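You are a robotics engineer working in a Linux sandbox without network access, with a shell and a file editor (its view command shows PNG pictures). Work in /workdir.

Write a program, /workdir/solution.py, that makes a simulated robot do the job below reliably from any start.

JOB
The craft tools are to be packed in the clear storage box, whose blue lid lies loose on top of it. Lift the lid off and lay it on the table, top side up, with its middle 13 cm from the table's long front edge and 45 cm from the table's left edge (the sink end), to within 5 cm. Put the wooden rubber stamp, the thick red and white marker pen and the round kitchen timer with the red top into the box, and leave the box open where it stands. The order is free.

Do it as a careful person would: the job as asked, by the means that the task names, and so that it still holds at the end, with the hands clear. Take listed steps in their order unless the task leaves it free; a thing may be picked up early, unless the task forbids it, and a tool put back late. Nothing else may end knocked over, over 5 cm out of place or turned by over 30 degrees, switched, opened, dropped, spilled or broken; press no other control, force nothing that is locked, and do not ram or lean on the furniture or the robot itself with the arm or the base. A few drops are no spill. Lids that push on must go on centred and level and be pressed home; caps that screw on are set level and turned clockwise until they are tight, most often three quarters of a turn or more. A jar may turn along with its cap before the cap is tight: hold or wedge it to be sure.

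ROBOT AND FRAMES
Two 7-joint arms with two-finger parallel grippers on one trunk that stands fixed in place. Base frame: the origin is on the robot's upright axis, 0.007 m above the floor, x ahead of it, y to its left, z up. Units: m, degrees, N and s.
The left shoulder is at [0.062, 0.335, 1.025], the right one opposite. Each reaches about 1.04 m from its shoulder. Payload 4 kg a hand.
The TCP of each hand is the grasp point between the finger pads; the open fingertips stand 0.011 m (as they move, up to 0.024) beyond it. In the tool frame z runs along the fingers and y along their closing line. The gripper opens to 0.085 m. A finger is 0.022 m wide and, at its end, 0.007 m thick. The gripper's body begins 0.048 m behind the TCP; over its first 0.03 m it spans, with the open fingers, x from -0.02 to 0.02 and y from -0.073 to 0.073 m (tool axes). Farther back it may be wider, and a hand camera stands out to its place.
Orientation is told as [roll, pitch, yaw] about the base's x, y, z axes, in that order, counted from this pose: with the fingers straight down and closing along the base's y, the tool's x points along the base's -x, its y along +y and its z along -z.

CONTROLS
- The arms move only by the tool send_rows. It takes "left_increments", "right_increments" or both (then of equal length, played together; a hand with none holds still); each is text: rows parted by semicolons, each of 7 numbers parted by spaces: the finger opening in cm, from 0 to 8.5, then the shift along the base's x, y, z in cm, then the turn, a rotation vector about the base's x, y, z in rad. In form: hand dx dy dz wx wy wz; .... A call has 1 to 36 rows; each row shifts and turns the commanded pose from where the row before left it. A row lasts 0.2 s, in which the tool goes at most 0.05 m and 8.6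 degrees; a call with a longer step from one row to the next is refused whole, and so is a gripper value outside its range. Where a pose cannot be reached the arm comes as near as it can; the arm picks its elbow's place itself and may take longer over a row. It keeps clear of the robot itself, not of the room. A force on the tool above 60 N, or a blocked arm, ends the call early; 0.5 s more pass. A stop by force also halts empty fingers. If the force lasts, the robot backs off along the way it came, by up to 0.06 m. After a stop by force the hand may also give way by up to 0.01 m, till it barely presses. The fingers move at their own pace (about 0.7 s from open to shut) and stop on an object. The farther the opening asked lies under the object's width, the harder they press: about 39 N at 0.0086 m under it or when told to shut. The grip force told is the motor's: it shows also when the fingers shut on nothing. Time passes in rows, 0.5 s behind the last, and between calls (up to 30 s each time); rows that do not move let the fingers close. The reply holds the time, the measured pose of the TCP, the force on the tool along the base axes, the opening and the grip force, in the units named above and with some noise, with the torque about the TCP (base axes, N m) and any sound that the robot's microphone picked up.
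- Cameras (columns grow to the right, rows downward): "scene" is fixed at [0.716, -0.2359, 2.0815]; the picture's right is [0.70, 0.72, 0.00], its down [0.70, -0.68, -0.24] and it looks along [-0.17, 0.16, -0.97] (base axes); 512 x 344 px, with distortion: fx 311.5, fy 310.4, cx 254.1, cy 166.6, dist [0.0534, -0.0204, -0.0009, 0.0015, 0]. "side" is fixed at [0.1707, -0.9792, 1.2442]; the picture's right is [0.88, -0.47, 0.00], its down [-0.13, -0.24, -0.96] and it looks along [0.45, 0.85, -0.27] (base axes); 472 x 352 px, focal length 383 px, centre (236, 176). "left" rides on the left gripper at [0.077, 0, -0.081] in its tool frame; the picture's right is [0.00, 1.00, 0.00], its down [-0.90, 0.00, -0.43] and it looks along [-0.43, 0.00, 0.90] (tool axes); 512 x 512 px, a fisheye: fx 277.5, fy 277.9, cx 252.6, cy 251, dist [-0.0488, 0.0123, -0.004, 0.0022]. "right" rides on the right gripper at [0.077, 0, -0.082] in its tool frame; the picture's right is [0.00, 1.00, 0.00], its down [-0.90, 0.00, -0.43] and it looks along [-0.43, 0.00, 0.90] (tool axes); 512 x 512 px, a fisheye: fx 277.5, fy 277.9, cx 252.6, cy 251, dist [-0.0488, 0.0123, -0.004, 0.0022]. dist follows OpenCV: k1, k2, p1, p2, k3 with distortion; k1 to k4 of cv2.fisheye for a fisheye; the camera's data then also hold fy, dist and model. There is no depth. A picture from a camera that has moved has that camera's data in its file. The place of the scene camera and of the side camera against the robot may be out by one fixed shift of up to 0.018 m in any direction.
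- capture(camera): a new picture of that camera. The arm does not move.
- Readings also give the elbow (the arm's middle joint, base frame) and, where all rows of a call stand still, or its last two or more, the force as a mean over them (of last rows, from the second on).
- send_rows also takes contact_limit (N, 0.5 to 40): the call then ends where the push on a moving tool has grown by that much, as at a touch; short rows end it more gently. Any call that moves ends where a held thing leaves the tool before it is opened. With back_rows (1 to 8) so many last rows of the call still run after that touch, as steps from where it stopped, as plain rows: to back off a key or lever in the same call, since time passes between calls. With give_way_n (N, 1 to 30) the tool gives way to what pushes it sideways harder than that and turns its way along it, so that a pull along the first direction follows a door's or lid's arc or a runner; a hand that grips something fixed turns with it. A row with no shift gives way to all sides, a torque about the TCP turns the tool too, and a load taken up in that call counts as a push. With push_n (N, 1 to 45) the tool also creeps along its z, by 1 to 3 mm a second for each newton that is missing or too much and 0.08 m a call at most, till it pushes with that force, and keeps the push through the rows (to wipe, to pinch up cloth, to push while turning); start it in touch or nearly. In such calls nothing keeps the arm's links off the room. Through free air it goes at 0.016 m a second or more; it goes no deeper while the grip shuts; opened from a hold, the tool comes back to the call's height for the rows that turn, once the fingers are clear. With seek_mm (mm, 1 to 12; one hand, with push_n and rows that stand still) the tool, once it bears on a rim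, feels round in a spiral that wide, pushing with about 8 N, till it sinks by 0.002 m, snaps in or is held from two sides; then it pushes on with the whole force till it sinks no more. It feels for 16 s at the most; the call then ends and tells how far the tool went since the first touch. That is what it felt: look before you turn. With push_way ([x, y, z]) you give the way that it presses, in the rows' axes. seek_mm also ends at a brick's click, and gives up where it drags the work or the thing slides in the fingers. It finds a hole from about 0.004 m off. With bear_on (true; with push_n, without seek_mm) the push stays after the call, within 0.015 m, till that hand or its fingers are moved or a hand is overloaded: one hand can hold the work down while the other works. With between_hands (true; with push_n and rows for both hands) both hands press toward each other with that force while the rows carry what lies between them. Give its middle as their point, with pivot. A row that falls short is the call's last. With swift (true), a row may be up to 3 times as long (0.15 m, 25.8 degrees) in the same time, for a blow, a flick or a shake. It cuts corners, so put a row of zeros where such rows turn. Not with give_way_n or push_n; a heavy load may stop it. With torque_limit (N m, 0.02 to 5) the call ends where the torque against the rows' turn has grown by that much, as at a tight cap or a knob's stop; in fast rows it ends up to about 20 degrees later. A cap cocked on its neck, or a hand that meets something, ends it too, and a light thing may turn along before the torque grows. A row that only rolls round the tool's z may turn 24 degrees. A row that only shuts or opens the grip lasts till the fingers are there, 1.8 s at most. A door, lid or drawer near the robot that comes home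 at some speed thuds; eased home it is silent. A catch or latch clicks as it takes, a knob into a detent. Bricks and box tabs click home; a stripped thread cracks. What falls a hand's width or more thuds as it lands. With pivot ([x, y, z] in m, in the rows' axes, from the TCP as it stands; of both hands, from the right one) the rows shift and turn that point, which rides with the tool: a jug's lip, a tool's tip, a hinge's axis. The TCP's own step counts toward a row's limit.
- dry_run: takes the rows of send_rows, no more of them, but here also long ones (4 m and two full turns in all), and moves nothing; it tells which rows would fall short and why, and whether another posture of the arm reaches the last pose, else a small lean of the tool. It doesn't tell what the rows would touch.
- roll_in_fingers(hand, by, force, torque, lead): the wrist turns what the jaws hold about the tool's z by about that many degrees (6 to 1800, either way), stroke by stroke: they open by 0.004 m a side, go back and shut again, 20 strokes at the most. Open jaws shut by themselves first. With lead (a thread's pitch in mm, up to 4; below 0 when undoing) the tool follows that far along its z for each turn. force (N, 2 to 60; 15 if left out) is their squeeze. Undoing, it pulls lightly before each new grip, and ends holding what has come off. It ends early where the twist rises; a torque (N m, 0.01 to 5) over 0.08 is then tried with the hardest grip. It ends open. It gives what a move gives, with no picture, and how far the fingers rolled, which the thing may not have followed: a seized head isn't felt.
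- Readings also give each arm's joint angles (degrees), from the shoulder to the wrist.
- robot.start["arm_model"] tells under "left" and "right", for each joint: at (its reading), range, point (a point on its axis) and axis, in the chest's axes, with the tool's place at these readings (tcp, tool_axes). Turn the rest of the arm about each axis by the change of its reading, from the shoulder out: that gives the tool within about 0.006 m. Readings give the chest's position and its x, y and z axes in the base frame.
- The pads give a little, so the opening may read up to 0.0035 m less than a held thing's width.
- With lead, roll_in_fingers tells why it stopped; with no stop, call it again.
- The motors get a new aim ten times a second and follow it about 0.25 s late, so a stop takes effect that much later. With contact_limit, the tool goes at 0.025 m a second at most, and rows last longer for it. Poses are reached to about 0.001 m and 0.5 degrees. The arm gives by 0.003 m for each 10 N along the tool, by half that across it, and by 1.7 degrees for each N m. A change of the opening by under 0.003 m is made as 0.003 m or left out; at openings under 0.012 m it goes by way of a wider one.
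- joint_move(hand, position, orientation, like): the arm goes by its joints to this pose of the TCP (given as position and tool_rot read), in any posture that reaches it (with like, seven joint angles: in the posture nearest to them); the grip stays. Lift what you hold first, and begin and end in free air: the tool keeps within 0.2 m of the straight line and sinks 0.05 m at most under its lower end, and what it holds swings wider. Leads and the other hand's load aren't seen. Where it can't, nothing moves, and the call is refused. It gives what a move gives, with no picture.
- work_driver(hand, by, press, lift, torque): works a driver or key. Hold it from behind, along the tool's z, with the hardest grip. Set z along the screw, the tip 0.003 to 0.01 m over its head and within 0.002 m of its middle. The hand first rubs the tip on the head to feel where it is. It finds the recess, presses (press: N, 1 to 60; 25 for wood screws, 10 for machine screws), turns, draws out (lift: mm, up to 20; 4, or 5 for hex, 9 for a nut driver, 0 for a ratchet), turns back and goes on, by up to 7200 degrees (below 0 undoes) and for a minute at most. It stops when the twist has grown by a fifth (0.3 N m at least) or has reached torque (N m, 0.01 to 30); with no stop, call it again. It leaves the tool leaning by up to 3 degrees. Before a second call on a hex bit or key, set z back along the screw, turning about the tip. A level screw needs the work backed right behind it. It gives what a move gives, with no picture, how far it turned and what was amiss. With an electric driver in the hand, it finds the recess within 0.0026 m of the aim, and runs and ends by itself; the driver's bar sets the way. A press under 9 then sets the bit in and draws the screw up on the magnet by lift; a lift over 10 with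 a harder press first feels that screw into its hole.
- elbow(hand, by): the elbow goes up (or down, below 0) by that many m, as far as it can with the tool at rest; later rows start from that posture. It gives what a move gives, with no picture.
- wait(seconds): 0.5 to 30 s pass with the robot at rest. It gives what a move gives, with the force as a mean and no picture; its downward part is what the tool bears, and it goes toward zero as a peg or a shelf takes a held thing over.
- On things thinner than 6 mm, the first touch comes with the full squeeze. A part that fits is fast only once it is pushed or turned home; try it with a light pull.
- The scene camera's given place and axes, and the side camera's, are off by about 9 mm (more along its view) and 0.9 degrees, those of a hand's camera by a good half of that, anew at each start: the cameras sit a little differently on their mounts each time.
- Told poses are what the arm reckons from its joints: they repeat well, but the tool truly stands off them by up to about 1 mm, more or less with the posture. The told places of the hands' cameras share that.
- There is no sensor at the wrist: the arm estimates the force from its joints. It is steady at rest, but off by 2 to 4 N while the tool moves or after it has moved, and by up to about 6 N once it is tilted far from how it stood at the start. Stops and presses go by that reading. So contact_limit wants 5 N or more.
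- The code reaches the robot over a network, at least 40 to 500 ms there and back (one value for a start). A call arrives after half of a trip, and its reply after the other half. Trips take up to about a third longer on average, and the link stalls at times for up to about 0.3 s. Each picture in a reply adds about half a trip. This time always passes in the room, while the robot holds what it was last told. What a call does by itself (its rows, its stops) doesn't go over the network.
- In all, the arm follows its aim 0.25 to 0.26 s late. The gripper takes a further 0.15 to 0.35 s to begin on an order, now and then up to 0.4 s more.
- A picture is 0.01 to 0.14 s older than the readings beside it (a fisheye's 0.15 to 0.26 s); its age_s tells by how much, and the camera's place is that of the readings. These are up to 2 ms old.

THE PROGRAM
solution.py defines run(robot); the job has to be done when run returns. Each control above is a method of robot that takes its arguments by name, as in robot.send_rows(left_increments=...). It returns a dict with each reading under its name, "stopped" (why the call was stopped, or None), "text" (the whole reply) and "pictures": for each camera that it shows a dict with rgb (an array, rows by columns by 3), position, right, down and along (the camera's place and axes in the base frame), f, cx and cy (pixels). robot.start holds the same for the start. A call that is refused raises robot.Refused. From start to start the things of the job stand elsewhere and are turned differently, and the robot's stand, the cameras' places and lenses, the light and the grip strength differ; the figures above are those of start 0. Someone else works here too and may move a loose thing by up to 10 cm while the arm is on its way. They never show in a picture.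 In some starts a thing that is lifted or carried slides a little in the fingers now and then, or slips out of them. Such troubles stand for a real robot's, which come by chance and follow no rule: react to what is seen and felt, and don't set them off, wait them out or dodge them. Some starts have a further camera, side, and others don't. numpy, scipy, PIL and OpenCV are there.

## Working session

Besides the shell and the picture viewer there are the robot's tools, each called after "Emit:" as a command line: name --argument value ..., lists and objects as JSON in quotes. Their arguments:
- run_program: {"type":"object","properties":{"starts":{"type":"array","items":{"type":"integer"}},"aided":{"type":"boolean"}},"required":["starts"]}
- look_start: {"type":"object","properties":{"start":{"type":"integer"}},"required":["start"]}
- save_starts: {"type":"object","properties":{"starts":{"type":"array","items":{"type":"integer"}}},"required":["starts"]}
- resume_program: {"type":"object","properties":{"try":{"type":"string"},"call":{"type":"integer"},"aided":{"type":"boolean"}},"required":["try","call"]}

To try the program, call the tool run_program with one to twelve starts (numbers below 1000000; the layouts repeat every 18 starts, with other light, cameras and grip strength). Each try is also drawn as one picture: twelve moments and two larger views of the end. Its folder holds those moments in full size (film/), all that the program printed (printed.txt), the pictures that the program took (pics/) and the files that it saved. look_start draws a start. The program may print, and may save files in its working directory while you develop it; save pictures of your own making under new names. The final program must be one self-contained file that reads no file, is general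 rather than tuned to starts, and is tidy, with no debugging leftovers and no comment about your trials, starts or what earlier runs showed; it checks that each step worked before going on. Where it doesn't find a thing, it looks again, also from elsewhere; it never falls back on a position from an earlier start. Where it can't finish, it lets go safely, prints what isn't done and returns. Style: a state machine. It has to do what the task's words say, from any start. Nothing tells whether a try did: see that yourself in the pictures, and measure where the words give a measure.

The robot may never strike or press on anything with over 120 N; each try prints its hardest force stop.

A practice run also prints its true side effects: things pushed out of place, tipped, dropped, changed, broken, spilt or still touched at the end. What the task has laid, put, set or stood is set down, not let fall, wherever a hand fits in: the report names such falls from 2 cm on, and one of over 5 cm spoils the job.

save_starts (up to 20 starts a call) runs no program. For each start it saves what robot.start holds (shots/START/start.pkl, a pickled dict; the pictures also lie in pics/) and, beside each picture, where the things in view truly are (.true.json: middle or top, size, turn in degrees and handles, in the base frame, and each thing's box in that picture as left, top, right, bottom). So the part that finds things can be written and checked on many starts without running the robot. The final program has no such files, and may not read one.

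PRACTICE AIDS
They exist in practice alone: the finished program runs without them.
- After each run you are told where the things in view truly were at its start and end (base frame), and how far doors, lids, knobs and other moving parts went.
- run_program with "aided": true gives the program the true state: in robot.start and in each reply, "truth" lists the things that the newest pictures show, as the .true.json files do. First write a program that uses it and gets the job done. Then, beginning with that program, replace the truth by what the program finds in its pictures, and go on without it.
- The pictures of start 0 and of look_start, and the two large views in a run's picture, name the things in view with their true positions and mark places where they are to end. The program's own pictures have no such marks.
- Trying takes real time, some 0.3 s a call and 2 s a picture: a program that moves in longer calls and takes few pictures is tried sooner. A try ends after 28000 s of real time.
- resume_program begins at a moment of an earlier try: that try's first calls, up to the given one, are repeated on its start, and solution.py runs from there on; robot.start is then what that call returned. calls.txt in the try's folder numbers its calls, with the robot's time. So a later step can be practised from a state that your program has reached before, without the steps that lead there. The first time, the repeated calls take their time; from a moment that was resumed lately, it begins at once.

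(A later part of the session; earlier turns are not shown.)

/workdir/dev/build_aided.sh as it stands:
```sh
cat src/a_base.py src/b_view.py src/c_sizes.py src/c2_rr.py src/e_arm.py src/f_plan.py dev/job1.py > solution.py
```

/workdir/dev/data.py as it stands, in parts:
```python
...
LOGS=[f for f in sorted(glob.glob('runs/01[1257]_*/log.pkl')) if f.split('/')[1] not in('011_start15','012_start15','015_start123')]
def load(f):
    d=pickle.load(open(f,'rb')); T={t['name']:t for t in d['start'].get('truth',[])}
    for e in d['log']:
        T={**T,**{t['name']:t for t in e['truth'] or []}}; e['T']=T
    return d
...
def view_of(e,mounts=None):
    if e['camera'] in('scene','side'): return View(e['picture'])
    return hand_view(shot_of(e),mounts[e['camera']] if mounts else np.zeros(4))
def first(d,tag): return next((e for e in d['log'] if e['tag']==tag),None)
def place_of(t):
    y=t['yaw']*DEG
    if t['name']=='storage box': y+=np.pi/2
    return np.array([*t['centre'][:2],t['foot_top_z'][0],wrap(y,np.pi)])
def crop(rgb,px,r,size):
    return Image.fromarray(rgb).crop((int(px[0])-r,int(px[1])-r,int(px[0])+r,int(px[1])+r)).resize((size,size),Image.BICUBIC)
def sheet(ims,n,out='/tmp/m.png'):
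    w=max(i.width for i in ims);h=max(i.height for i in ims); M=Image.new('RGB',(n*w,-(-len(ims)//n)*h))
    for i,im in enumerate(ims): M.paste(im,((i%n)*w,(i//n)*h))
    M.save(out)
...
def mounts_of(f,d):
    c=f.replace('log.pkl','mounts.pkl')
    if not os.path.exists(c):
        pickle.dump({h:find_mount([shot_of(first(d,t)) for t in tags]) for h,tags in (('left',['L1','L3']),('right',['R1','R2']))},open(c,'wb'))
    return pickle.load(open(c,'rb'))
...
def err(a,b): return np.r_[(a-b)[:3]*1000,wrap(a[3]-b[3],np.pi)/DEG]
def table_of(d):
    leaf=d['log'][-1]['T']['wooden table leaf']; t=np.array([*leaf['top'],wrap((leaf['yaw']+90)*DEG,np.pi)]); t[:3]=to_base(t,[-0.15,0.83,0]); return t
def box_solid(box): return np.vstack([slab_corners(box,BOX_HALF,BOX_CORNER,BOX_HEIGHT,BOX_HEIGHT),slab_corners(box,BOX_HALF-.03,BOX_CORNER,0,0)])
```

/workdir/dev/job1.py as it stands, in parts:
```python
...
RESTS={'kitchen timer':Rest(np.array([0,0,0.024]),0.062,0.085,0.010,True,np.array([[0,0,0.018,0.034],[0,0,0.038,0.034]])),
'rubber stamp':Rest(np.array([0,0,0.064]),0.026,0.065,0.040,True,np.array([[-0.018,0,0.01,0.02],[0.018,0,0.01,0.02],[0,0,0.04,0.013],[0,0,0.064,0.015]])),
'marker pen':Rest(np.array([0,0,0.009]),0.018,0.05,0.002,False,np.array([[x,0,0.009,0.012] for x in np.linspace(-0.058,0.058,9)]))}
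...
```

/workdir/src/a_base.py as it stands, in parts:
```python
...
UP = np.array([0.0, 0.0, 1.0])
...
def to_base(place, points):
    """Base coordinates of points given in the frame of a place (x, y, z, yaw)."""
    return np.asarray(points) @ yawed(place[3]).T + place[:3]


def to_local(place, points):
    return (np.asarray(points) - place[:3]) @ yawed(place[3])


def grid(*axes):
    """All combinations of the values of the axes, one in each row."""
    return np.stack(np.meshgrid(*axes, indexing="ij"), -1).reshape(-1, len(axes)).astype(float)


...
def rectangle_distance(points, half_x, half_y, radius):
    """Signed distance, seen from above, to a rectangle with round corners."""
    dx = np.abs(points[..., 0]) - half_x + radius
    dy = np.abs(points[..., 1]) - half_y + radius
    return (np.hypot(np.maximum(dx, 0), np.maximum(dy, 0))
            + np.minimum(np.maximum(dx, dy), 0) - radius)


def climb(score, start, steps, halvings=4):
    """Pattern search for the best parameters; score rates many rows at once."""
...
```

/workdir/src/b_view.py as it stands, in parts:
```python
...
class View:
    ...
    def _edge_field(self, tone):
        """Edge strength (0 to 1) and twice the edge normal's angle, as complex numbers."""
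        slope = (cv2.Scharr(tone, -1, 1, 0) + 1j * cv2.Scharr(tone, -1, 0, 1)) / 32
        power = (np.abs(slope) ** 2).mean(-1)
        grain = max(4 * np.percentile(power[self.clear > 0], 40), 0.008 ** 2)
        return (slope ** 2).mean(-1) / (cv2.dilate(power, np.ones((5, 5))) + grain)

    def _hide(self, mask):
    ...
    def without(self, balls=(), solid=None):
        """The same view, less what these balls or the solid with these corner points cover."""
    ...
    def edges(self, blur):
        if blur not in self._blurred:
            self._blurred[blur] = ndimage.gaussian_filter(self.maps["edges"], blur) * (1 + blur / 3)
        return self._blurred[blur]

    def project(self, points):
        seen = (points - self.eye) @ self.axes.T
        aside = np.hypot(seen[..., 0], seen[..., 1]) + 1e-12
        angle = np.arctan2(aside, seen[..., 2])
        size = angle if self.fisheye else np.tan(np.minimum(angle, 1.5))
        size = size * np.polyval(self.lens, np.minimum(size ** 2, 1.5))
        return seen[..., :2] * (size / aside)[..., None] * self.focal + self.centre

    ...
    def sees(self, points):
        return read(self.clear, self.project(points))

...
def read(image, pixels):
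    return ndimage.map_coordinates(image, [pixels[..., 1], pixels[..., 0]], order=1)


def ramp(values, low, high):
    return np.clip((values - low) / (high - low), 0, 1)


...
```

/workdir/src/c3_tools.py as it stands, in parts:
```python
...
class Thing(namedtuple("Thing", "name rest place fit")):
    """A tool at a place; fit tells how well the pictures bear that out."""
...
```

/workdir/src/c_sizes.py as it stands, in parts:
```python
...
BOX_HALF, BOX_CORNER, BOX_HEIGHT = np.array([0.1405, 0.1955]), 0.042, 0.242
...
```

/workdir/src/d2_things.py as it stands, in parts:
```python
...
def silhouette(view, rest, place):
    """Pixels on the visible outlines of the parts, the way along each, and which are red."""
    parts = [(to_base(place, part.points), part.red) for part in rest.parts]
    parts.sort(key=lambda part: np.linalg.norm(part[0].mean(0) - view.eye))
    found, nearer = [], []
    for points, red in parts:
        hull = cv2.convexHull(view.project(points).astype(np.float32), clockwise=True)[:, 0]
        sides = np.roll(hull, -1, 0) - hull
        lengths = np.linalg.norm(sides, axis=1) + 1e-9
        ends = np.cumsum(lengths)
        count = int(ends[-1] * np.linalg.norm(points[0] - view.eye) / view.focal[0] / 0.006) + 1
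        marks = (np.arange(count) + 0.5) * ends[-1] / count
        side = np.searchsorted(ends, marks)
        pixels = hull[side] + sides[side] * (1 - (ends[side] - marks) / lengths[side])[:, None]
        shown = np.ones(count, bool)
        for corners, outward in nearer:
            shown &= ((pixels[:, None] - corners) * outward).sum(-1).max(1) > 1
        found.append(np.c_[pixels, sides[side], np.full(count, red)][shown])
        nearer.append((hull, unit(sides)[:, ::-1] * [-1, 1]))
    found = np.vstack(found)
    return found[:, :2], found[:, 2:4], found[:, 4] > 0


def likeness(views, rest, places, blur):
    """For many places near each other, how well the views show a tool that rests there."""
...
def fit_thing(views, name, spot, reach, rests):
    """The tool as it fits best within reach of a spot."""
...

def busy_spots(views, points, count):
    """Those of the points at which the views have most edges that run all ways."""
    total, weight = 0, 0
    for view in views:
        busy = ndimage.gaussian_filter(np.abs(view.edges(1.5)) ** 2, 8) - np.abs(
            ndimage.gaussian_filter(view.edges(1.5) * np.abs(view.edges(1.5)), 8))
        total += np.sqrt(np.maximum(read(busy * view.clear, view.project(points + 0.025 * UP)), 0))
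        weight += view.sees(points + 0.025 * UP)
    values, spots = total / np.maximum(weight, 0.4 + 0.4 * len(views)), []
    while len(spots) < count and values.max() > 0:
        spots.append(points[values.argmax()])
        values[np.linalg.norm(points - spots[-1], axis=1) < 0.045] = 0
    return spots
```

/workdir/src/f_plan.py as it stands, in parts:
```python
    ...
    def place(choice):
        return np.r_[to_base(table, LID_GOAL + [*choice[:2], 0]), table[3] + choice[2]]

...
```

View /tmp/m.png

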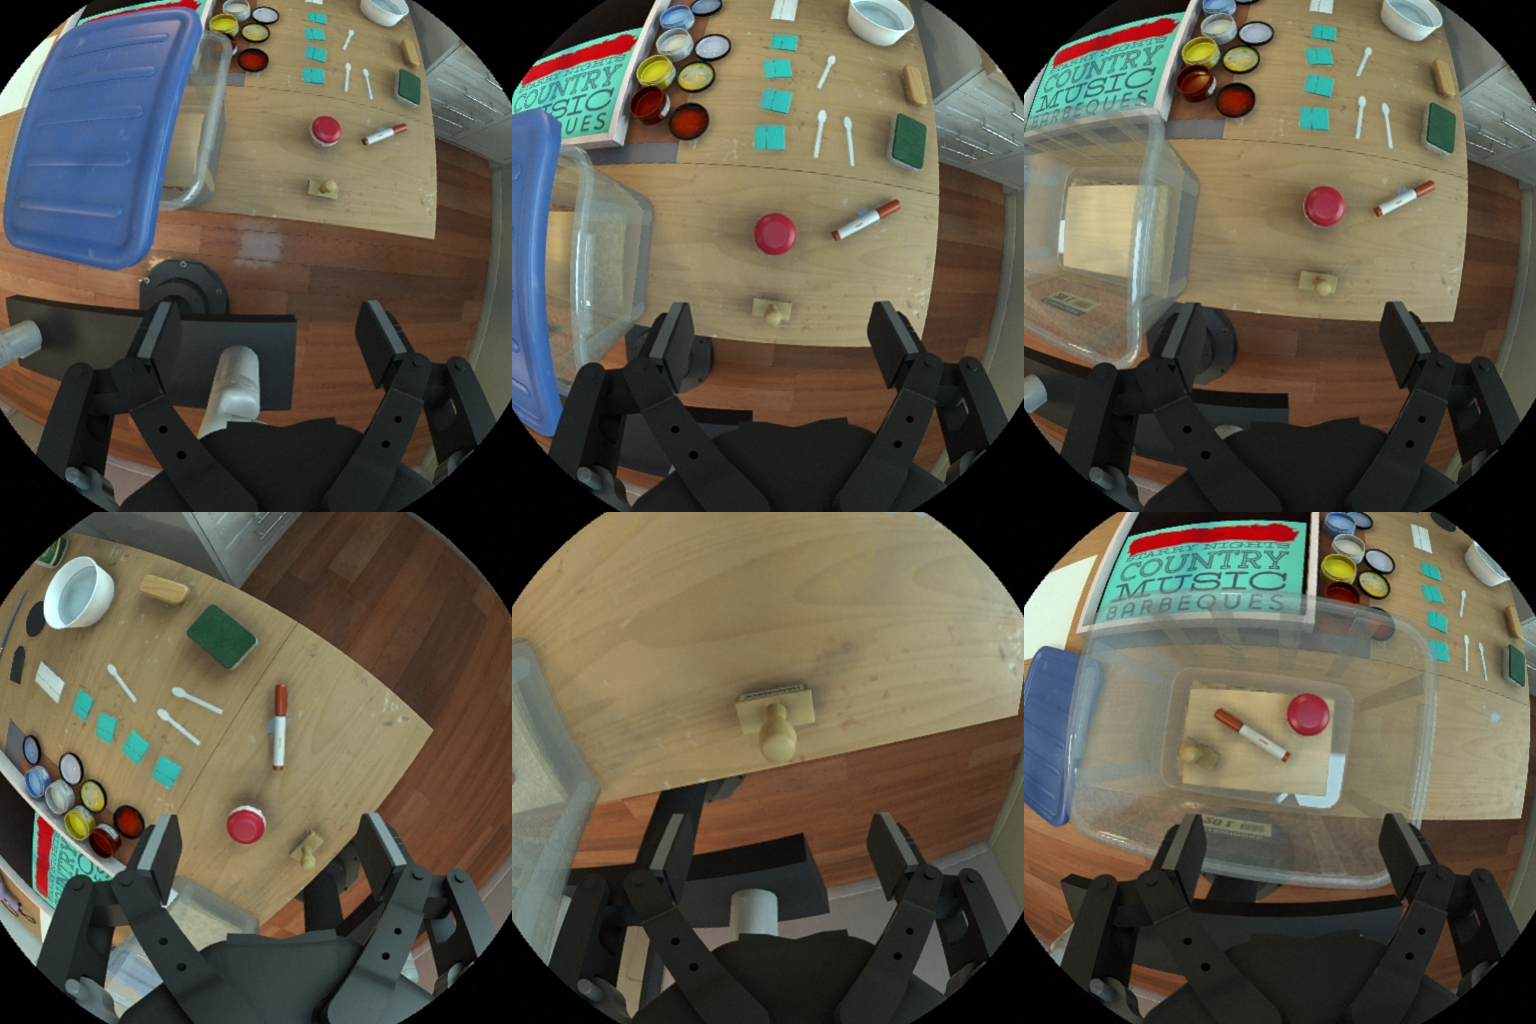

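```bash
cd /workdir && cat > dev/t_fit.py <<'E'
exec(open('dev/data.py').read())
rng=np.random.default_rng(0)
for f in LOGS[int(sys.argv[1])::2]:
    d=load(f); m=mounts_of(f,d); tb=table_of(d); T=first(d,'B2')['T']; box=place_of(T['storage box'])
    V=lambda t:view_of(first(d,t),m).without(solid=box_solid(box))
    vs=[V(t) for t in('B2','R1')]
    for n in RESTS:
        tr=place_of(T[n]); t0=time.time()
        th=fit_thing(vs,n,tr[:3]+np.r_[rng.uniform(-.02,.02,2),0],0.03,RESTS[n][:1]); t1=time.time()
        v2=[V('high '+n),V('near '+n)]
        th2=fit_thing(v2,n,th.place[:3],0.01,RESTS[n][:1])
        print(f[9:-8],n[:3],err(th.place,tr),'%.2f'%th.fit,'%.1fs'%(t1-t0),'|',err(th2.place,tr),'%.2f'%th2.fit,[round(likeness([v],th2.rest,th2.place[None],0)[0],2) for v in v2])
E
export OMP_NUM_THREADS=1 OPENBLAS_NUM_THREADS=1; (python dev/t_fit.py 0 > /tmp/a.txt 2>&1 & python dev/t_fit.py 1 > /tmp/b.txt 2>&1; wait); cat /tmp/a.txt /tmp/b.txt | sed 's/np.float64//g' | sort -k2,2 -s
```

```text
start0 kit [ 8.1 -2.8  0.  29. ] 0.58 0.0s | [ 1.4 -1.3  0.  29. ] 0.56 [(0.44), (0.69)]
start16 kit [1.2 1.4 0.  9. ] 0.62 0.0s | [1.  0.4 0.  9. ] 0.61 [(0.66), (0.55)]
start2 kit [ 1.4  2.   0.  73. ] 0.60 0.0s | [ 0.2  1.8  0.  73. ] 0.63 [(0.65), (0.61)]
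start4 kit [-1.1  2.5  0.  37. ] 0.55 0.1s | [-0.1  0.5  0.  37. ] 0.65 [(0.66), (0.64)]
start24 kit [  2.6  -2.5   0.  -89. ] 0.54 0.0s | [ -0.9  -0.    0.  -89. ] 0.65 [(0.68), (0.62)]
start26 kit [-3.3  0.1  0.  22. ] 0.56 0.1s | [-1.3  0.1  0.  22. ] 0.64 [(0.6), (0.67)]
start28 kit [-0.4  1.1  0.  -9. ] 0.55 0.0s | [ 0.1  1.3  0.  -9. ] 0.54 [(0.6), (0.49)]
start30 kit [-2.6  0.6  0.  86. ] 0.58 0.0s | [-1.8 -0.1  0.  86. ] 0.63 [(0.58), (0.69)]
start35 kit [ 2.2  2.3  0.  74. ] 0.61 0.0s | [ 0.7  0.8  0.  74. ] 0.61 [(0.6), (0.62)]
start15 kit [  5.5  -0.1   0.  -70. ] 0.60 0.0s | [  0.8   0.4   0.  -70. ] 0.64 [(0.52), (0.76)]
start14 kit [ 0.6  2.2  0.  14. ] 0.52 0.0s | [-0.9  0.4  0.  14. ] 0.62 [(0.53), (0.7)]
start1 kit [  0.7   0.2   0.  -31. ] 0.60 0.0s | [ -0.5   0.4   0.  -31. ] 0.63 [(0.59), (0.67)]
start3 kit [  0.9  -0.5   0.  -70. ] 0.67 0.1s | [ -0.6   0.    0.  -70. ] 0.67 [(0.61), (0.74)]
start5 kit [  0.6   1.2   0.  -81. ] 0.62 0.0s | [ -0.1  -0.3   0.  -81. ] 0.68 [(0.6), (0.75)]
start25 kit [  3.6  -1.3   0.  -90. ] 0.55 0.1s | [  0.6  -2.5   0.  -90. ] 0.50 [(0.51), (0.5)]
start27 kit [ 4.9  0.9  0.  73. ] 0.63 0.0s | [-0.1 -0.1  0.  73. ] 0.53 [(0.39), (0.67)]
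start29 kit [  2.9  -2.7   0.  -62. ] 0.64 0.1s | [ -0.6  -1.4   0.  -62. ] 0.58 [(0.5), (0.66)]
start31 kit [  1.2   2.1   0.  -88. ] 0.71 0.0s | [ -0.1  -0.9   0.  -88. ] 0.58 [(0.44), (0.71)]
start123 kit [  2.5  -0.4   0.  -70. ] 0.56 0.1s | [ -0.   -0.2   0.  -70. ] 0.60 [(0.44), (0.76)]
start22 kit [-2.  -1.1  0.  37. ] 0.67 0.0s | [-1.5 -0.1  0.  37. ] 0.71 [(0.74), (0.68)]
start0 mar [ 7.2 -0.5  0.  -0.3] 0.65 0.6s | [ 3.  -4.2  0.   0.1] 0.67 [(0.71), (0.62)]
start16 mar [ 1.3  2.7  0.  -0.1] 0.79 0.5s | [-0.5  1.2  0.  -0.4] 0.71 [(0.78), (0.64)]
start2 mar [ 2.5  1.6  0.  -0.7] 0.73 0.5s | [ 0.8  1.1  0.  -0.4] 0.66 [(0.71), (0.6)]
start4 mar [ -4.8  14.2   0.  -10.2] 0.56 0.6s | [-1.8  1.9  0.  -0.8] 0.52 [(0.54), (0.49)]
start24 mar [ 2.9 -3.2  0.  -1.5] 0.57 0.5s | [ 0.4 -0.9  0.   0.1] 0.57 [(0.6), (0.55)]
start26 mar [-3.  -0.9  0.  -0.4] 0.75 0.6s | [ 0.5  1.8  0.  -0.4] 0.71 [(0.78), (0.64)]
start28 mar [-1.1 -0.2  0.  -0.9] 0.61 0.6s | [-0.8 -0.9  0.   0. ] 0.68 [(0.72), (0.63)]
start30 mar [-0.5  0.3  0.  -0.6] 0.73 0.6s | [ 1.   1.3  0.  -0.6] 0.71 [(0.75), (0.68)]
start35 mar [3.4 1.3 0.  0.5] 0.67 0.6s | [ 0.9  2.3  0.  -0.2] 0.66 [(0.72), (0.61)]
start15 mar [ 5.7 -1.2  0.  -0.6] 0.75 0.6s | [ 0.9 -2.2  0.  -0. ] 0.70 [(0.73), (0.68)]
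start14 mar [1.5 2.5 0.  1.5] 0.55 0.6s | [ 0.5  1.3  0.  -0.5] 0.51 [(0.54), (0.48)]
start1 mar [ 1.5 -0.3  0.  -1.1] 0.47 0.6s | [ 0.5  0.4  0.  -0.5] 0.64 [(0.64), (0.65)]
start3 mar [ 1.5 -1.7  0.  -0.9] 0.65 0.6s | [ 0.5 -1.4  0.  -0.5] 0.72 [(0.76), (0.67)]
start5 mar [ 1.5  3.9  0.  -0.3] 0.59 0.6s | [2.5 0.7 0.  0. ] 0.64 [(0.62), (0.66)]
start25 mar [ 2.9 -0.2  0.  -1.1] 0.47 0.6s | [ 1.4 12.6  0.  -7.6] 0.29 [(0.31), (0.26)]
start27 mar [ 5.5  2.6  0.  -0.4] 0.57 0.6s | [-1.  -1.4  0.  -0.1] 0.73 [(0.74), (0.72)]
start29 mar [ 3.9 -2.7  0.  -0.9] 0.47 0.6s | [ 0.4 -1.2  0.  -0.6] 0.68 [(0.71), (0.65)]
start31 mar [ 2.  2.  0. -1.] 0.76 0.6s | [-1.   0.5  0.  -0.6] 0.61 [(0.53), (0.68)]
start123 mar [ 3.4  1.8  0.  -1.3] 0.68 0.6s | [ 2.4 -1.7  0.  -0.6] 0.62 [(0.6), (0.65)]
start22 mar [-0.1 -3.5  0.   0.5] 0.68 0.6s | [-0.1  1.5  0.  -0.1] 0.59 [(0.61), (0.58)]
start0 rub [ 5.5 -1.7  0.   0.1] 0.23 0.1s | [ 4.8 -1.   0.   0.1] 0.26 [(0.32), (0.19)]
start16 rub [ 1.4  1.6  0.  -1.1] 0.39 0.1s | [0.9 1.1 0.  0.8] 0.44 [(0.47), (0.42)]
start2 rub [-5.  10.7  0.  -1.5] 0.20 0.2s | [ 1.5  1.4  0.  -1.5] 0.37 [(0.4), (0.34)]
start4 rub [1.3 1.6 0.  0.7] 0.36 0.2s | [0.6 0.6 0.  0.1] 0.35 [(0.3), (0.4)]
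start24 rub [ 1.9 -2.   0.  -0. ] 0.36 0.1s | [-1.1 -1.2  0.   2.5] 0.37 [(0.37), (0.36)]
start26 rub [-3.  -4.3  0.  -1.2] 0.35 0.2s | [-2.2  1.2  0.   0. ] 0.48 [(0.47), (0.5)]
start28 rub [ 1.4 -1.1  0.  -0.3] 0.31 0.2s | [-0.9  0.4  0.   0.4] 0.46 [(0.51), (0.42)]
start30 rub [-0.7 -0.8  0.  -0.4] 0.32 0.2s | [-1.4 -0.8  0.   0.2] 0.48 [(0.47), (0.48)]
start35 rub [ 3.6 -0.2  0.   0.6] 0.37 0.3s | [1.3 0.8 0.  0.6] 0.31 [(0.26), (0.37)]
start15 rub [ 7.2  1.1  0.  -2.4] 0.32 0.2s | [1.  0.6 0.  0.8] 0.40 [(0.39), (0.41)]
start14 rub [ 1.  -0.5  0.   1.7] 0.32 0.3s | [-0.5  0.   0.   0.5] 0.38 [(0.35), (0.41)]
start1 rub [ 0.6 -1.4  0.  -3.2] 0.31 0.2s | [-0.4  0.1  0.  -0.7] 0.40 [(0.37), (0.43)]
start3 rub [1.8 0.7 0.  0.4] 0.33 0.2s | [-0.7  0.9  0.  -0.9] 0.43 [(0.4), (0.45)]
start5 rub [1.6 2.6 0.  0.1] 0.41 0.1s | [-0.2  0.9  0.  -0.5] 0.44 [(0.47), (0.41)]
start25 rub [ 0.9 -1.   0.  -1.5] 0.27 0.2s | [ 0.9 -1.2  0.  -0.9] 0.34 [(0.3), (0.39)]
start27 rub [ 8.   0.7  0.  -0. ] 0.30 0.2s | [ 2.8  0.7  0.  -1.3] 0.37 [(0.41), (0.33)]
start29 rub [ 2.1 -2.4  0.   0.5] 0.32 0.2s | [-0.9 -0.9  0.  -0.8] 0.34 [(0.29), (0.38)]
start31 rub [ 1.6  1.9  0.  -1.6] 0.24 0.2s | [ 8.1  0.7  0.  -9.1] 0.21 [(0.19), (0.23)]
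start123 rub [ 5.3  1.3  0.  -1.1] 0.36 0.2s | [ 1.8  0.3  0.  -0.5] 0.39 [(0.38), (0.4)]
start22 rub [-1.5 -3.2  0.  -0.5] 0.39 0.2s | [-1.8 -0.7  0.   0.8] 0.40 [(0.37), (0.42)]
```

```bash
cd /workdir && cat >> dev/data.py <<'E'
def overlay(v,things,r=60,size=360,at=None):
    c=v.project(things[0].place[:3]+0.02*UP if at is None else at); im=crop(v.rgb,c,r,size); dr=ImageDraw.Draw(im); k=size/(2*r)
    for th,col in zip(things,[(0,255,0),(0,0,255),(255,255,0),(0,255,255)]):
        for p in (silhouette(v,th.rest,th.place)[0]-[int(c[0])-r,int(c[1])-r]+0.5)*k: dr.ellipse((p[0]-1,p[1]-1,p[0]+1,p[1]+1),col)
    dr.text((3,3),' '.join('%.2f'%t.fit for t in things),(255,255,255))
    return im
E
cat > dev/t_fit2.py <<'E'
exec(open('dev/data.py').read())
ims=[]
for i,n,tags in ((6,'marker pen',['B2','R1']),(9,'marker pen',None),(15,'rubber stamp',None),(4,'rubber stamp',['B2','R1']),(0,'rubber stamp',None),(3,'marker pen',['B2','R1'])):
    f=LOGS[i]; d=load(f); m=mounts_of(f,d); T=first(d,'B2')['T']; box=place_of(T['storage box'])
    vs=[view_of(first(d,t),m).without(solid=box_solid(box)) for t in tags or ['high '+n,'near '+n]]
    tr=place_of(T[n]); th=fit_thing(vs,n,tr[:3],0.02,RESTS[n][:1])
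    t2=max([Thing(n,th.rest,*climb(lambda r:likeness(vs,th.rest,r,0),tr+[0,0,0,a],[.002,.002,0,.02])) for a in (0,np.pi)],key=lambda t:t.fit)
    print(err(th.place,tr),th.fit,err(t2.place,tr),t2.fit)
    ims+=[overlay(v,[th,t2],80 if (k and not tags) else 45) for k,v in enumerate(vs)]
sheet(ims,4)
E
python dev/t_fit2.py
```

```text
[ -4.8  14.    0.  -10.2] 0.5613467754419267 [-0.9  5.   0.   0.8] 0.5326496616383352
[ 1.5 12.7  0.  -7.9] 0.2864018451479732 [ 1.8 -0.6  0.  -1.3] 0.4889428165276103
[ 8.   0.8  0.  -9.1] 0.2151766231831324 [ 0.2  0.4  0.  -1.6] 0.32970170127334403
[-5.  10.7  0.  -1.5] 0.19972439907019718 [ 2.8  1.1  0.  -0.2] 0.2845370598923297
[ 4.2 -1.   0.  -4.9] 0.2586002336826324 [ 2.1 -1.4  0.  -0.8] 0.27583368912088563
[ 1.5 -0.2  0.  -1.1] 0.46667446209851776 [ 1.6 -0.4  0.  -1.1] 0.46710989034879946
```

View /tmp/m.png

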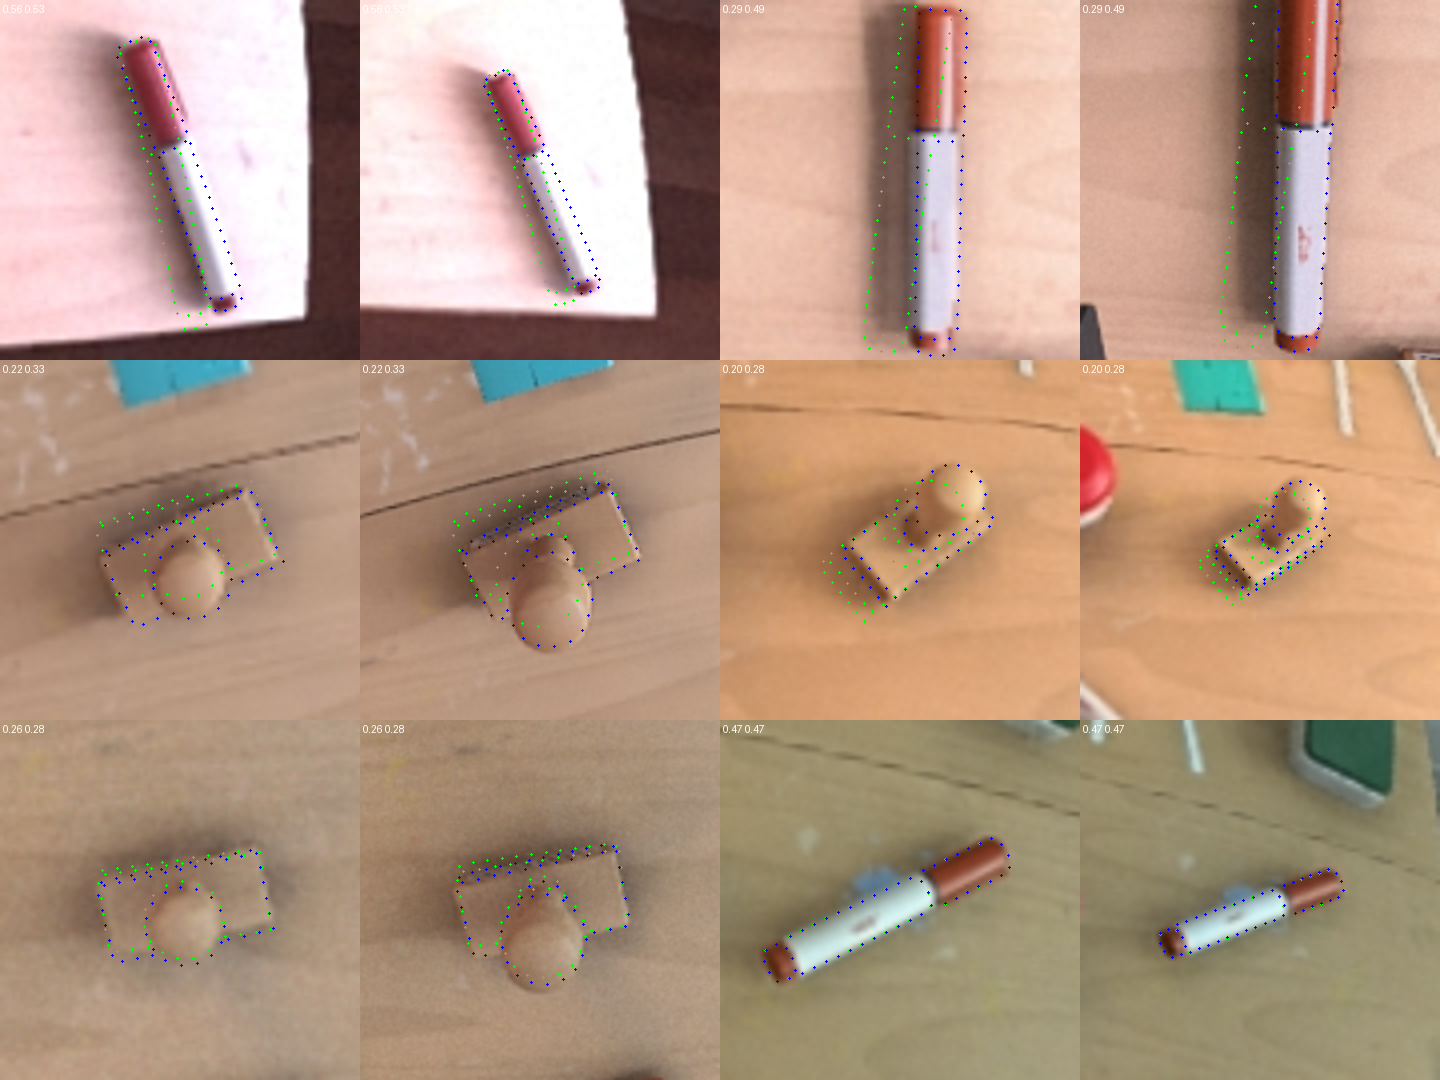

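```bash
cd /workdir && cp src/b_view.py /tmp/b_view_old.py && python - <<'E'
s=open('src/b_view.py').read()
s=s.replace("""        return (slope ** 2).mean(-1) / (cv2.dilate(power, np.ones((5, 5))) + grain)
""","""        sharp = ramp(power / (cv2.GaussianBlur(power, (0, 0), 2) + 1e-9), 0.7, 1.5)
        return sharp * (slope ** 2).mean(-1) / (cv2.dilate(power, np.ones((5, 5))) + grain)
""")
open('src/b_view.py','w').write(s)
s=open('dev/t_fit.py').read()
s=s.replace("rng=np.random.default_rng(0)","rng=np.random.default_rng(0); R=[]")
s=s.replace("        print(f[9:-8]","        R.append((n,f[9:-8],np.r_[err(th.place,tr),th.fit,err(th2.place,tr),th2.fit]))\n        if 0: print(f[9:-8]")
s+="pickle.dump(R,open('/tmp/r%s.pkl'%sys.argv[1],'wb'))\n"
open('dev/t_fit.py','w').write(s)
E
cat > dev/run2.sh <<'E'
export OMP_NUM_THREADS=1 OPENBLAS_NUM_THREADS=1
s=$1; shift
(python $s 0 "$@" > /tmp/a.txt 2>&1 & python $s 1 "$@" > /tmp/b.txt 2>&1; wait); cat /tmp/a.txt /tmp/b.txt | sed 's/np.float64//g'
E
cat > dev/sum_fit.py <<'E'
import pickle,numpy as np
np.set_printoptions(precision=2,suppress=True,linewidth=200)
R=pickle.load(open('/tmp/r0.pkl','rb'))+pickle.load(open('/tmp/r1.pkl','rb'))
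for n in sorted({r[0] for r in R}):
    A=np.array([r[2] for r in R if r[0]==n]); S=[r[1] for r in R if r[0]==n]
    for k in range(0,A.shape[1],5):
        e=np.hypot(A[:,k],A[:,k+1]); print(n,k//5,'err',np.sort(e)[-4:],S[e.argmax()],'med',np.median(e).round(1),'yaw',np.sort(abs(A[:,k+3]))[-3:] if 'timer' not in n else '','fit',np.sort(A[:,k+4])[:4],S[A[:,k+4].argmin()],np.median(A[:,k+4]).round(2))
E
bash dev/run2.sh dev/t_fit.py; python dev/sum_fit.py; cat dev/t_lid.py dev/t_tab.py
```

```text
kitchen timer 0 err [3.85 4.78 5.77 8.71] start0 med 2.6 yaw  fit [0.49 0.52 0.53 0.53] start14 0.56
kitchen timer 1 err [1.76 1.79 1.84 2.6 ] start25 med 0.9 yaw  fit [0.48 0.48 0.52 0.54] start25 0.59
marker pen 0 err [ 5.83  6.23  7.24 15.28] start4 med 3.3 yaw [ 1.22  1.49 10.49] fit [0.43 0.44 0.45 0.48] start25 0.63
marker pen 1 err [2.6  2.65 2.77 3.32] start0 med 1.6 yaw [0.78 1.1  1.47] fit [0.46 0.47 0.48 0.54] start25 0.64
rubber stamp 0 err [5.72 7.82 8.   8.82] start0 med 2.9 yaw [2.37 3.25 4.87] fit [0.18 0.2  0.22 0.26] start0 0.29
rubber stamp 1 err [2.08 2.38 2.52 3.15] start27 med 1.4 yaw [1.88 2.   2.5 ] fit [0.23 0.27 0.28 0.29] start0 0.34
exec(open('dev/data.py').read())
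E=[]
for f in LOGS:
    d=load(f); m=mounts_of(f,d); T=first(d,'L1')['T']; lt=place_of(T['box lid']); bt=place_of(T['storage box'])
    t0=time.time(); sc=View(d['start']['pictures']['scene'])
    g,q0=spot_lid([sc],grid(np.arange(0.35,0.9,0.02),spread(0.5,0.02),[1.02],spread(84*DEG,12*DEG)))
    V={t:view_of(first(d,t),m) for t in('R1','R2','L1','L2','L3','L4')}; t1=time.time()
    vs=[V[t] for t in('R1','L1','L4')]
    lid,q=fit_lid(vs,g); t2=time.time()
    l0=lid; lid,q2=fit_lid([view_of(first(d,t),m) for t in('pre','edge')],lid,0.01,0.01)
    box,qb=fit_box([v.without(solid=slab_corners(lid,LID_HALF,LID_CORNER,0,LID_HEIGHT)) for v in vs],lid-[0,0,BOX_HEIGHT,0]); t3=time.time()
    solid=np.vstack([slab_corners(lid,LID_HALF,LID_CORNER,0,LID_HEIGHT),slab_corners(box,BOX_HALF,BOX_CORNER,BOX_HEIGHT,BOX_HEIGHT),slab_corners(box,BOX_HALF-.03,BOX_CORNER,0,0)])
    tb,qt=fit_table([V[t].without(solid=solid) for t in ('R1','R2','L1','L2','L3')],box); t4=time.time()
    E.append(np.r_[err(lid,lt),err(box,bt),err(tb,table_of(d))])
    print(f[9:-8],'%.2f'%q0,err(l0,lt),'%.2f'%q,err(lid,lt),'%.2f'%q2,err(box,bt),'%.2f'%qb,err(tb,table_of(d)),'%.2f %.2f'%qt)
print(np.mean(E,0),np.std(E,0))
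exec(open('dev/data.py').read())
np.set_printoptions(precision=2)
ims=[]
for f in LOGS:
    d=load(f); m=mounts_of(f,d); tb=table_of(d)
    vs=[view_of(first(d,t),m) for t in('L1','L2','L3')]
    ys=np.arange(-0.35,0.35,0.002); cs=np.c_[to_base(tb,ys[:,None]*[0,1,0]),0*ys+tb[3]]
    out=[]
    for seg in ([(0.01,0,0),(0.28,0,0)],[(0.01,0,0),(0.8,0,0)]):
        edge=placed(cs,*strokes([seg],60)); seen=np.array([v.sees(edge[0]).mean(1) for v in vs])+1e-6
        found=np.array([Trace(v,*edge).match(1.5).mean(1) for v in vs])/seen
        s=np.exp((seen*np.log(np.maximum(found,.03))).sum(0)/seen.sum(0)); near=np.abs(ys)<0.012
        k=np.where(near,s,0).argmax(); j=np.where(np.abs(ys)>0.02,s,0).argmax()
        out+=[found[:,k],'%.2f | %.2f at %.3f'%(s[k],s[j],ys[j])]
    print(f[9:-8],*out)
    if f[14:-8] in('1','35','22'): ims+=[dots(v,[(to_base(tb,strokes([[(0,0,0),(.8,0,0)],[(0,0,0),(0,-.8,0)]],12)[0]),(0,255,0))]).crop((0,0,512,380)) for v in vs]
sheet(ims,3)
```

```bash
cd /workdir && python - <<'E'
s=open('src/d2_things.py').read()
s=s.replace("""        count = int(ends[-1] * np.linalg.norm(points[0] - view.eye) / view.focal[0] / 0.006) + 1
""","""        girth = ends[-1] * np.linalg.norm(points[0] - view.eye) / view.focal[0]
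        count = max(int(girth / 0.006), 16 if red else 4)
""")
i=s.index("def busy_spots")
s=s[:i]+'''def hint_map(view, red):
    """Where a view has red patches or, for a thing without red, edges that run all ways."""
    if red:
        return ndimage.gaussian_filter(view.maps["red"], 3) - ndimage.gaussian_filter(
            view.maps["red"], 20)
    field = view.edges(1.5) * np.abs(view.edges(1.5))
    busy = ndimage.gaussian_filter(np.abs(field), 10) - np.abs(ndimage.gaussian_filter(field, 10))
    return np.sqrt(np.maximum(busy * view.clear, 0))


def likely_spots(views, rest, points, count):
    """Those of the points near which a tool may be."""
    red, total, weight = rest.parts[-1].red, 0, 0
    marks = points + UP * (rest.parts[-1].points[:, 2].mean() if red else 0.025)
    for view in views:
        total += read(hint_map(view, red), view.project(marks))
        weight += view.sees(marks)
    values, spots = total / np.maximum(weight, 0.4 + 0.4 * len(views)), []
    while len(spots) < count and values.max() > 0.05:
        spots.append(points[values.argmax()])
        values[np.linalg.norm(points - spots[-1], axis=1) < 0.045] = 0
    return spots
'''
open('src/d2_things.py','w').write(s)
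E
cat > dev/t_glob.py <<'E'
exec(open('dev/data.py').read())
for f in LOGS[int(sys.argv[1])::2]:
    d=load(f); m=mounts_of(f,d); tb=table_of(d); T=first(d,'B2')['T']; box=place_of(T['storage box'])
    vs=[view_of(first(d,t),m).without(solid=box_solid(box)) for t in('B2','B1')]
    pts=to_base(tb,grid(np.arange(0.0,0.42,0.006),np.arange(-1.7,-0.9,0.006),[0])); pts=pts[rectangle_distance(to_local(box,pts),*BOX_HALF,0)>0]
    for n in RESTS:
        t0=time.time(); tr=place_of(T[n])
        ths=[fit_thing(vs,n,s,0.05 if 'marker' in n else 0.03,RESTS[n][:1]) for s in likely_spots(vs,RESTS[n][0],pts,12 if 'stamp' in n else 6)]
        e=np.array([np.linalg.norm(t.place[:2]-tr[:2]) for t in ths]); k=e.argmin(); fal=sorted([t for t,x in zip(ths,e) if x>0.04],key=lambda t:-t.fit)[:2]
        print(n[:3],f[9:-8],'#%d/%d %.0fmm %.2f'%(k,len(ths),e[k]*1000,ths[k].fit),'false',['%.2f@%.2f'%(t.fit,to_local(tb,t.place[:3])[0]) for t in fal],'%.1fs'%(time.time()-t0))
E
bash dev/run2.sh dev/t_glob.py | sort -s -k1,1
```

```text
kit start0 #0/6 8mm 0.50 false ['0.31@0.36', '0.11@0.41'] 0.3s
kit start16 #5/6 1mm 0.56 false ['0.28@0.35', '0.10@0.34'] 0.3s
kit start2 #0/6 3mm 0.53 false ['0.28@0.34', '0.23@0.40'] 0.3s
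kit start4 #0/6 2mm 0.53 false ['0.38@0.35', '0.24@0.40'] 0.3s
kit start24 #0/6 4mm 0.50 false ['0.32@0.35', '0.22@0.40'] 0.3s
kit start26 #1/6 3mm 0.53 false ['0.37@0.34', '0.25@0.39'] 0.3s
kit start28 #0/6 1mm 0.58 false ['0.24@0.34', '0.10@0.19'] 0.3s
kit start30 #0/6 2mm 0.50 false ['0.32@0.34', '0.22@0.39'] 0.3s
kit start35 #0/6 3mm 0.55 false ['0.32@0.35', '0.12@0.41'] 0.4s
kit start15 #0/6 6mm 0.52 false ['0.32@0.35', '0.22@0.37'] 0.3s
kit start14 #0/6 1mm 0.49 false ['0.25@0.35', '0.11@0.09'] 0.3s
kit start1 #5/6 1mm 0.55 false ['0.40@0.35', '0.34@0.40'] 0.3s
kit start3 #1/6 2mm 0.65 false ['0.35@0.35', '0.21@0.38'] 0.3s
kit start5 #1/6 2mm 0.55 false ['0.34@0.34', '0.27@0.40'] 0.3s
kit start25 #1/6 3mm 0.50 false ['0.36@0.35', '0.12@0.38'] 0.3s
kit start27 #2/6 4mm 0.67 false ['0.33@0.35', '0.09@0.22'] 0.3s
kit start29 #0/6 3mm 0.67 false ['0.28@0.35', '0.28@0.35'] 0.3s
kit start31 #1/6 3mm 0.63 false ['0.30@0.35', '0.19@0.38'] 0.3s
kit start123 #0/6 2mm 0.53 false ['0.39@0.35', '0.13@0.37'] 0.3s
kit start22 #0/6 2mm 0.57 false ['0.35@0.34', '0.15@0.40'] 0.3s
mar start0 #2/6 7mm 0.65 false ['0.20@0.34', '0.20@0.34'] 6.5s
mar start16 #1/6 3mm 0.74 false ['0.48@0.28', '0.23@0.42'] 6.5s
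mar start2 #4/6 3mm 0.69 false ['0.26@0.34', '0.20@0.41'] 6.4s
mar start4 #1/6 12mm 0.43 false ['0.22@0.42', '0.22@0.42'] 6.6s
mar start24 #2/6 85mm 0.46 false ['0.46@-0.00', '0.20@0.42'] 6.5s
mar start26 #0/6 3mm 0.70 false ['0.25@0.43', '0.24@0.42'] 6.6s
mar start28 #0/6 1mm 0.59 false ['0.21@0.41', '0.20@0.47'] 6.7s
mar start30 #2/6 0mm 0.71 false ['0.34@0.26', '0.23@0.43'] 6.9s
mar start35 #2/6 3mm 0.58 false ['0.21@0.43', '0.21@0.42'] 6.9s
mar start15 #5/6 4mm 0.21 false ['0.22@0.42', '0.20@0.41'] 6.7s
mar start14 #2/6 3mm 0.50 false ['0.23@0.45', '0.21@0.45'] 6.5s
mar start1 #5/6 1mm 0.47 false ['0.27@0.43', '0.25@0.42'] 6.5s
mar start3 #5/6 3mm 0.57 false ['0.24@0.42', '0.21@0.35'] 6.4s
mar start5 #5/6 4mm 0.56 false ['0.23@0.35', '0.20@0.41'] 6.8s
mar start25 #2/6 3mm 0.40 false ['0.24@0.22', '0.24@0.22'] 7.1s
mar start27 #2/6 6mm 0.45 false ['0.26@0.43', '0.26@0.43'] 7.3s
mar start29 #5/6 4mm 0.45 false ['0.19@0.42', '0.19@0.35'] 7.0s
mar start31 #5/6 3mm 0.74 false ['0.25@0.34', '0.25@0.34'] 7.2s
mar start123 #2/6 4mm 0.64 false ['0.25@0.42', '0.25@0.42'] 7.1s
mar start22 #2/6 4mm 0.57 false ['0.23@0.38', '0.22@0.40'] 6.7s
rub start0 #5/12 6mm 0.22 false ['0.16@0.43', '0.14@0.40'] 2.0s
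rub start16 #11/12 2mm 0.33 false ['0.21@0.42', '0.18@0.38'] 1.9s
rub start2 #11/12 3mm 0.24 false ['0.20@0.35', '0.20@0.42'] 2.2s
rub start4 #10/12 2mm 0.28 false ['0.21@0.31', '0.20@0.35'] 2.2s
rub start24 #4/12 192mm 0.14 false ['0.18@0.42', '0.17@0.39'] 2.1s
rub start26 #7/12 6mm 0.28 false ['0.21@0.41', '0.15@0.36'] 2.2s
rub start28 #4/12 2mm 0.25 false ['0.20@0.41', '0.20@0.42'] 2.1s
rub start30 #10/12 84mm -0.00 false ['0.21@0.41', '0.17@0.35'] 2.2s
rub start35 #4/12 3mm 0.32 false ['0.18@0.35', '0.18@0.35'] 2.1s
rub start15 #9/12 151mm 0.08 false ['0.18@0.43', '0.17@0.43'] 2.1s
rub start14 #7/12 1mm 0.29 false ['0.20@0.36', '0.20@0.03'] 2.1s
rub start1 #6/12 1mm 0.31 false ['0.19@0.42', '0.16@0.35'] 1.9s
rub start3 #9/12 131mm 0.09 false ['0.21@0.42', '0.21@0.42'] 2.0s
rub start5 #6/12 3mm 0.38 false ['0.20@0.42', '0.17@0.37'] 2.1s
rub start25 #10/12 2mm 0.22 false ['0.19@0.42', '0.17@0.37'] 2.2s
rub start27 #3/12 8mm 0.24 false ['0.20@0.43', '0.17@0.36'] 2.2s
rub start29 #6/12 3mm 0.34 false ['0.24@0.29', '0.18@0.35'] 2.2s
rub start31 #11/12 21mm 0.11 false ['0.19@0.35', '0.18@0.36'] 2.1s
rub start123 #3/12 75mm 0.08 false ['0.20@0.42', '0.19@0.35'] 2.3s
rub start22 #6/12 196mm 0.05 false ['0.20@0.07', '0.18@0.42'] 2.2s
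```

```bash
cd /workdir && cat > dev/t_chroma.py <<'E'
exec(open('dev/data.py').read())
np.set_printoptions(precision=2)
ims=[]
for f in LOGS:
    d=load(f); m=mounts_of(f,d); T=first(d,'B2')['T']; out=[]
    for n,pts in (('rubber stamp',[[0,0,.07],[.022,0,.02],[-.022,0,.02]]),('marker pen',[[-.005,0,.009],[0.005,0,.009],[0,0,.009]])):
        v=view_of(first(d,'high '+n),m); tr=place_of(T[n])
        tone=np.log(cv2.GaussianBlur(v.rgb.astype(np.float32),(0,0),.9)+12)-np.log(cv2.medianBlur(v.rgb,101)+12.)
        px=v.project(to_base(tr,pts)); c=np.array([read(tone[...,k],px) for k in range(3)]).T
        out+=[n[:3],'G',c[:,1],'R-G',c[:,0]-c[:,1],'B-G',c[:,2]-c[:,1]]
    print(f[9:-8],*out)
    ims.append(crop(v.rgb,v.project(tr[:3]),70,200))
for f in LOGS:
    d=load(f); m=mounts_of(f,d); T=first(d,'B2')['T'];v=view_of(first(d,'high rubber stamp'),m); ims.append(crop(v.rgb,v.project(place_of(T['rubber stamp'])[:3]),50,200))
sheet(ims,8)
E
python dev/t_chroma.py
```

```text
start0 rub G [-0.01 -0.06 -0.11] R-G [ 0.01 -0.    0.02] B-G [ 0.   -0.01 -0.  ] mar G [0.4  0.39 0.4 ] R-G [-0.17 -0.18 -0.18] B-G [0.19 0.19 0.19]
start14 rub G [0.34 0.   0.22] R-G [-0.1  -0.04 -0.06] B-G [-0.02 -0.1  -0.03] mar G [0.44 0.42 0.43] R-G [-0.24 -0.23 -0.23] B-G [0.14 0.15 0.14]
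start16 rub G [0.29 0.04 0.21] R-G [-0.06  0.01 -0.01] B-G [-0.08 -0.13 -0.09] mar G [0.31 0.32 0.32] R-G [-0.24 -0.24 -0.24] B-G [0.11 0.12 0.11]
start1 rub G [ 0.19 -0.04  0.06] R-G [-0.07 -0.04 -0.05] B-G [-0.   -0.02 -0.02] mar G [0.46 0.45 0.46] R-G [-0.2  -0.21 -0.21] B-G [0.25 0.24 0.25]
start2 rub G [ 0.15 -0.03  0.03] R-G [-0.07 -0.04 -0.04] B-G [0.04 0.01 0.02] mar G [0.22 0.24 0.22] R-G [-0.23 -0.24 -0.23] B-G [0.24 0.25 0.24]
start3 rub G [0.22 0.03 0.14] R-G [-0.03 -0.02 -0.03] B-G [-0.11 -0.13 -0.13] mar G [0.57 0.56 0.56] R-G [-0.16 -0.16 -0.16] B-G [0.15 0.15 0.15]
start4 rub G [0.07 0.07 0.  ] R-G [-0.08 -0.07 -0.01] B-G [ 0.01 -0.05 -0.17] mar G [0.25 0.24 0.25] R-G [-0.2 -0.2 -0.2] B-G [0.01 0.02 0.02]
start5 rub G [0.35 0.16 0.33] R-G [-0.05 -0.01 -0.09] B-G [-0.   -0.02 -0.12] mar G [0.33 0.32 0.33] R-G [-0.18 -0.18 -0.18] B-G [0.18 0.17 0.18]
start24 rub G [0.14 0.02 0.13] R-G [-0.07 -0.04 -0.06] B-G [-0.03 -0.05 -0.04] mar G [0.27 0.27 0.27] R-G [-0.23 -0.23 -0.23] B-G [0.19 0.2  0.2 ]
start25 rub G [ 0.05 -0.27  0.01] R-G [-0.06  0.08 -0.03] B-G [ 0.   -0.07 -0.02] mar G [0.11 0.11 0.11] R-G [-0.16 -0.16 -0.17] B-G [0.19 0.18 0.18]
start26 rub G [0.26 0.16 0.14] R-G [-0.02  0.    0.01] B-G [-0.   -0.05 -0.05] mar G [0.58 0.59 0.58] R-G [-0.14 -0.14 -0.14] B-G [0.23 0.24 0.23]
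start27 rub G [0.1  0.01 0.07] R-G [0.   0.03 0.01] B-G [-0.02 -0.04 -0.03] mar G [0.31 0.32 0.31] R-G [-0.2 -0.2 -0.2] B-G [0.3 0.3 0.3]
start28 rub G [0.24 0.15 0.18] R-G [-0.12 -0.03 -0.07] B-G [-0.14 -0.2  -0.16] mar G [0.34 0.35 0.34] R-G [-0.23 -0.23 -0.23] B-G [0.23 0.23 0.23]
start29 rub G [ 0.04 -0.1   0.06] R-G [ 0.04  0.05 -0.  ] B-G [-0.13 -0.13 -0.11] mar G [0.23 0.2  0.21] R-G [-0.15 -0.15 -0.16] B-G [0.14 0.14 0.15]
start30 rub G [0.17 0.12 0.13] R-G [-0.03 -0.03 -0.05] B-G [-0.11 -0.15 -0.1 ] mar G [0.38 0.39 0.38] R-G [-0.18 -0.18 -0.17] B-G [0.18 0.18 0.19]
start31 rub G [ 0.   -0.11 -0.25] R-G [0.02 0.04 0.08] B-G [-0.01 -0.04 -0.04] mar G [0.44 0.46 0.45] R-G [-0.22 -0.22 -0.22] B-G [0.21 0.21 0.21]
start35 rub G [ 0.08 -0.1  -0.04] R-G [-0.03  0.01 -0.02] B-G [-0.01 -0.02 -0.01] mar G [0.24 0.23 0.24] R-G [-0.2 -0.2 -0.2] B-G [0.19 0.19 0.19]
start123 rub G [ 0.23 -0.07  0.13] R-G [-0.09  0.07 -0.02] B-G [ 0.04 -0.06  0.01] mar G [0.21 0.21 0.21] R-G [-0.17 -0.17 -0.17] B-G [0.23 0.24 0.23]
start15 rub G [0.34 0.11 0.22] R-G [-0.08 -0.01 -0.05] B-G [-0.09 -0.19 -0.13] mar G [0.47 0.46 0.46] R-G [-0.19 -0.19 -0.2 ] B-G [0.14 0.14 0.14]
start22 rub G [0.19 0.09 0.07] R-G [0.01 0.04 0.02] B-G [0.08 0.03 0.08] mar G [0.53 0.53 0.53] R-G [-0.19 -0.19 -0.19] B-G [0.23 0.22 0.23]
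```

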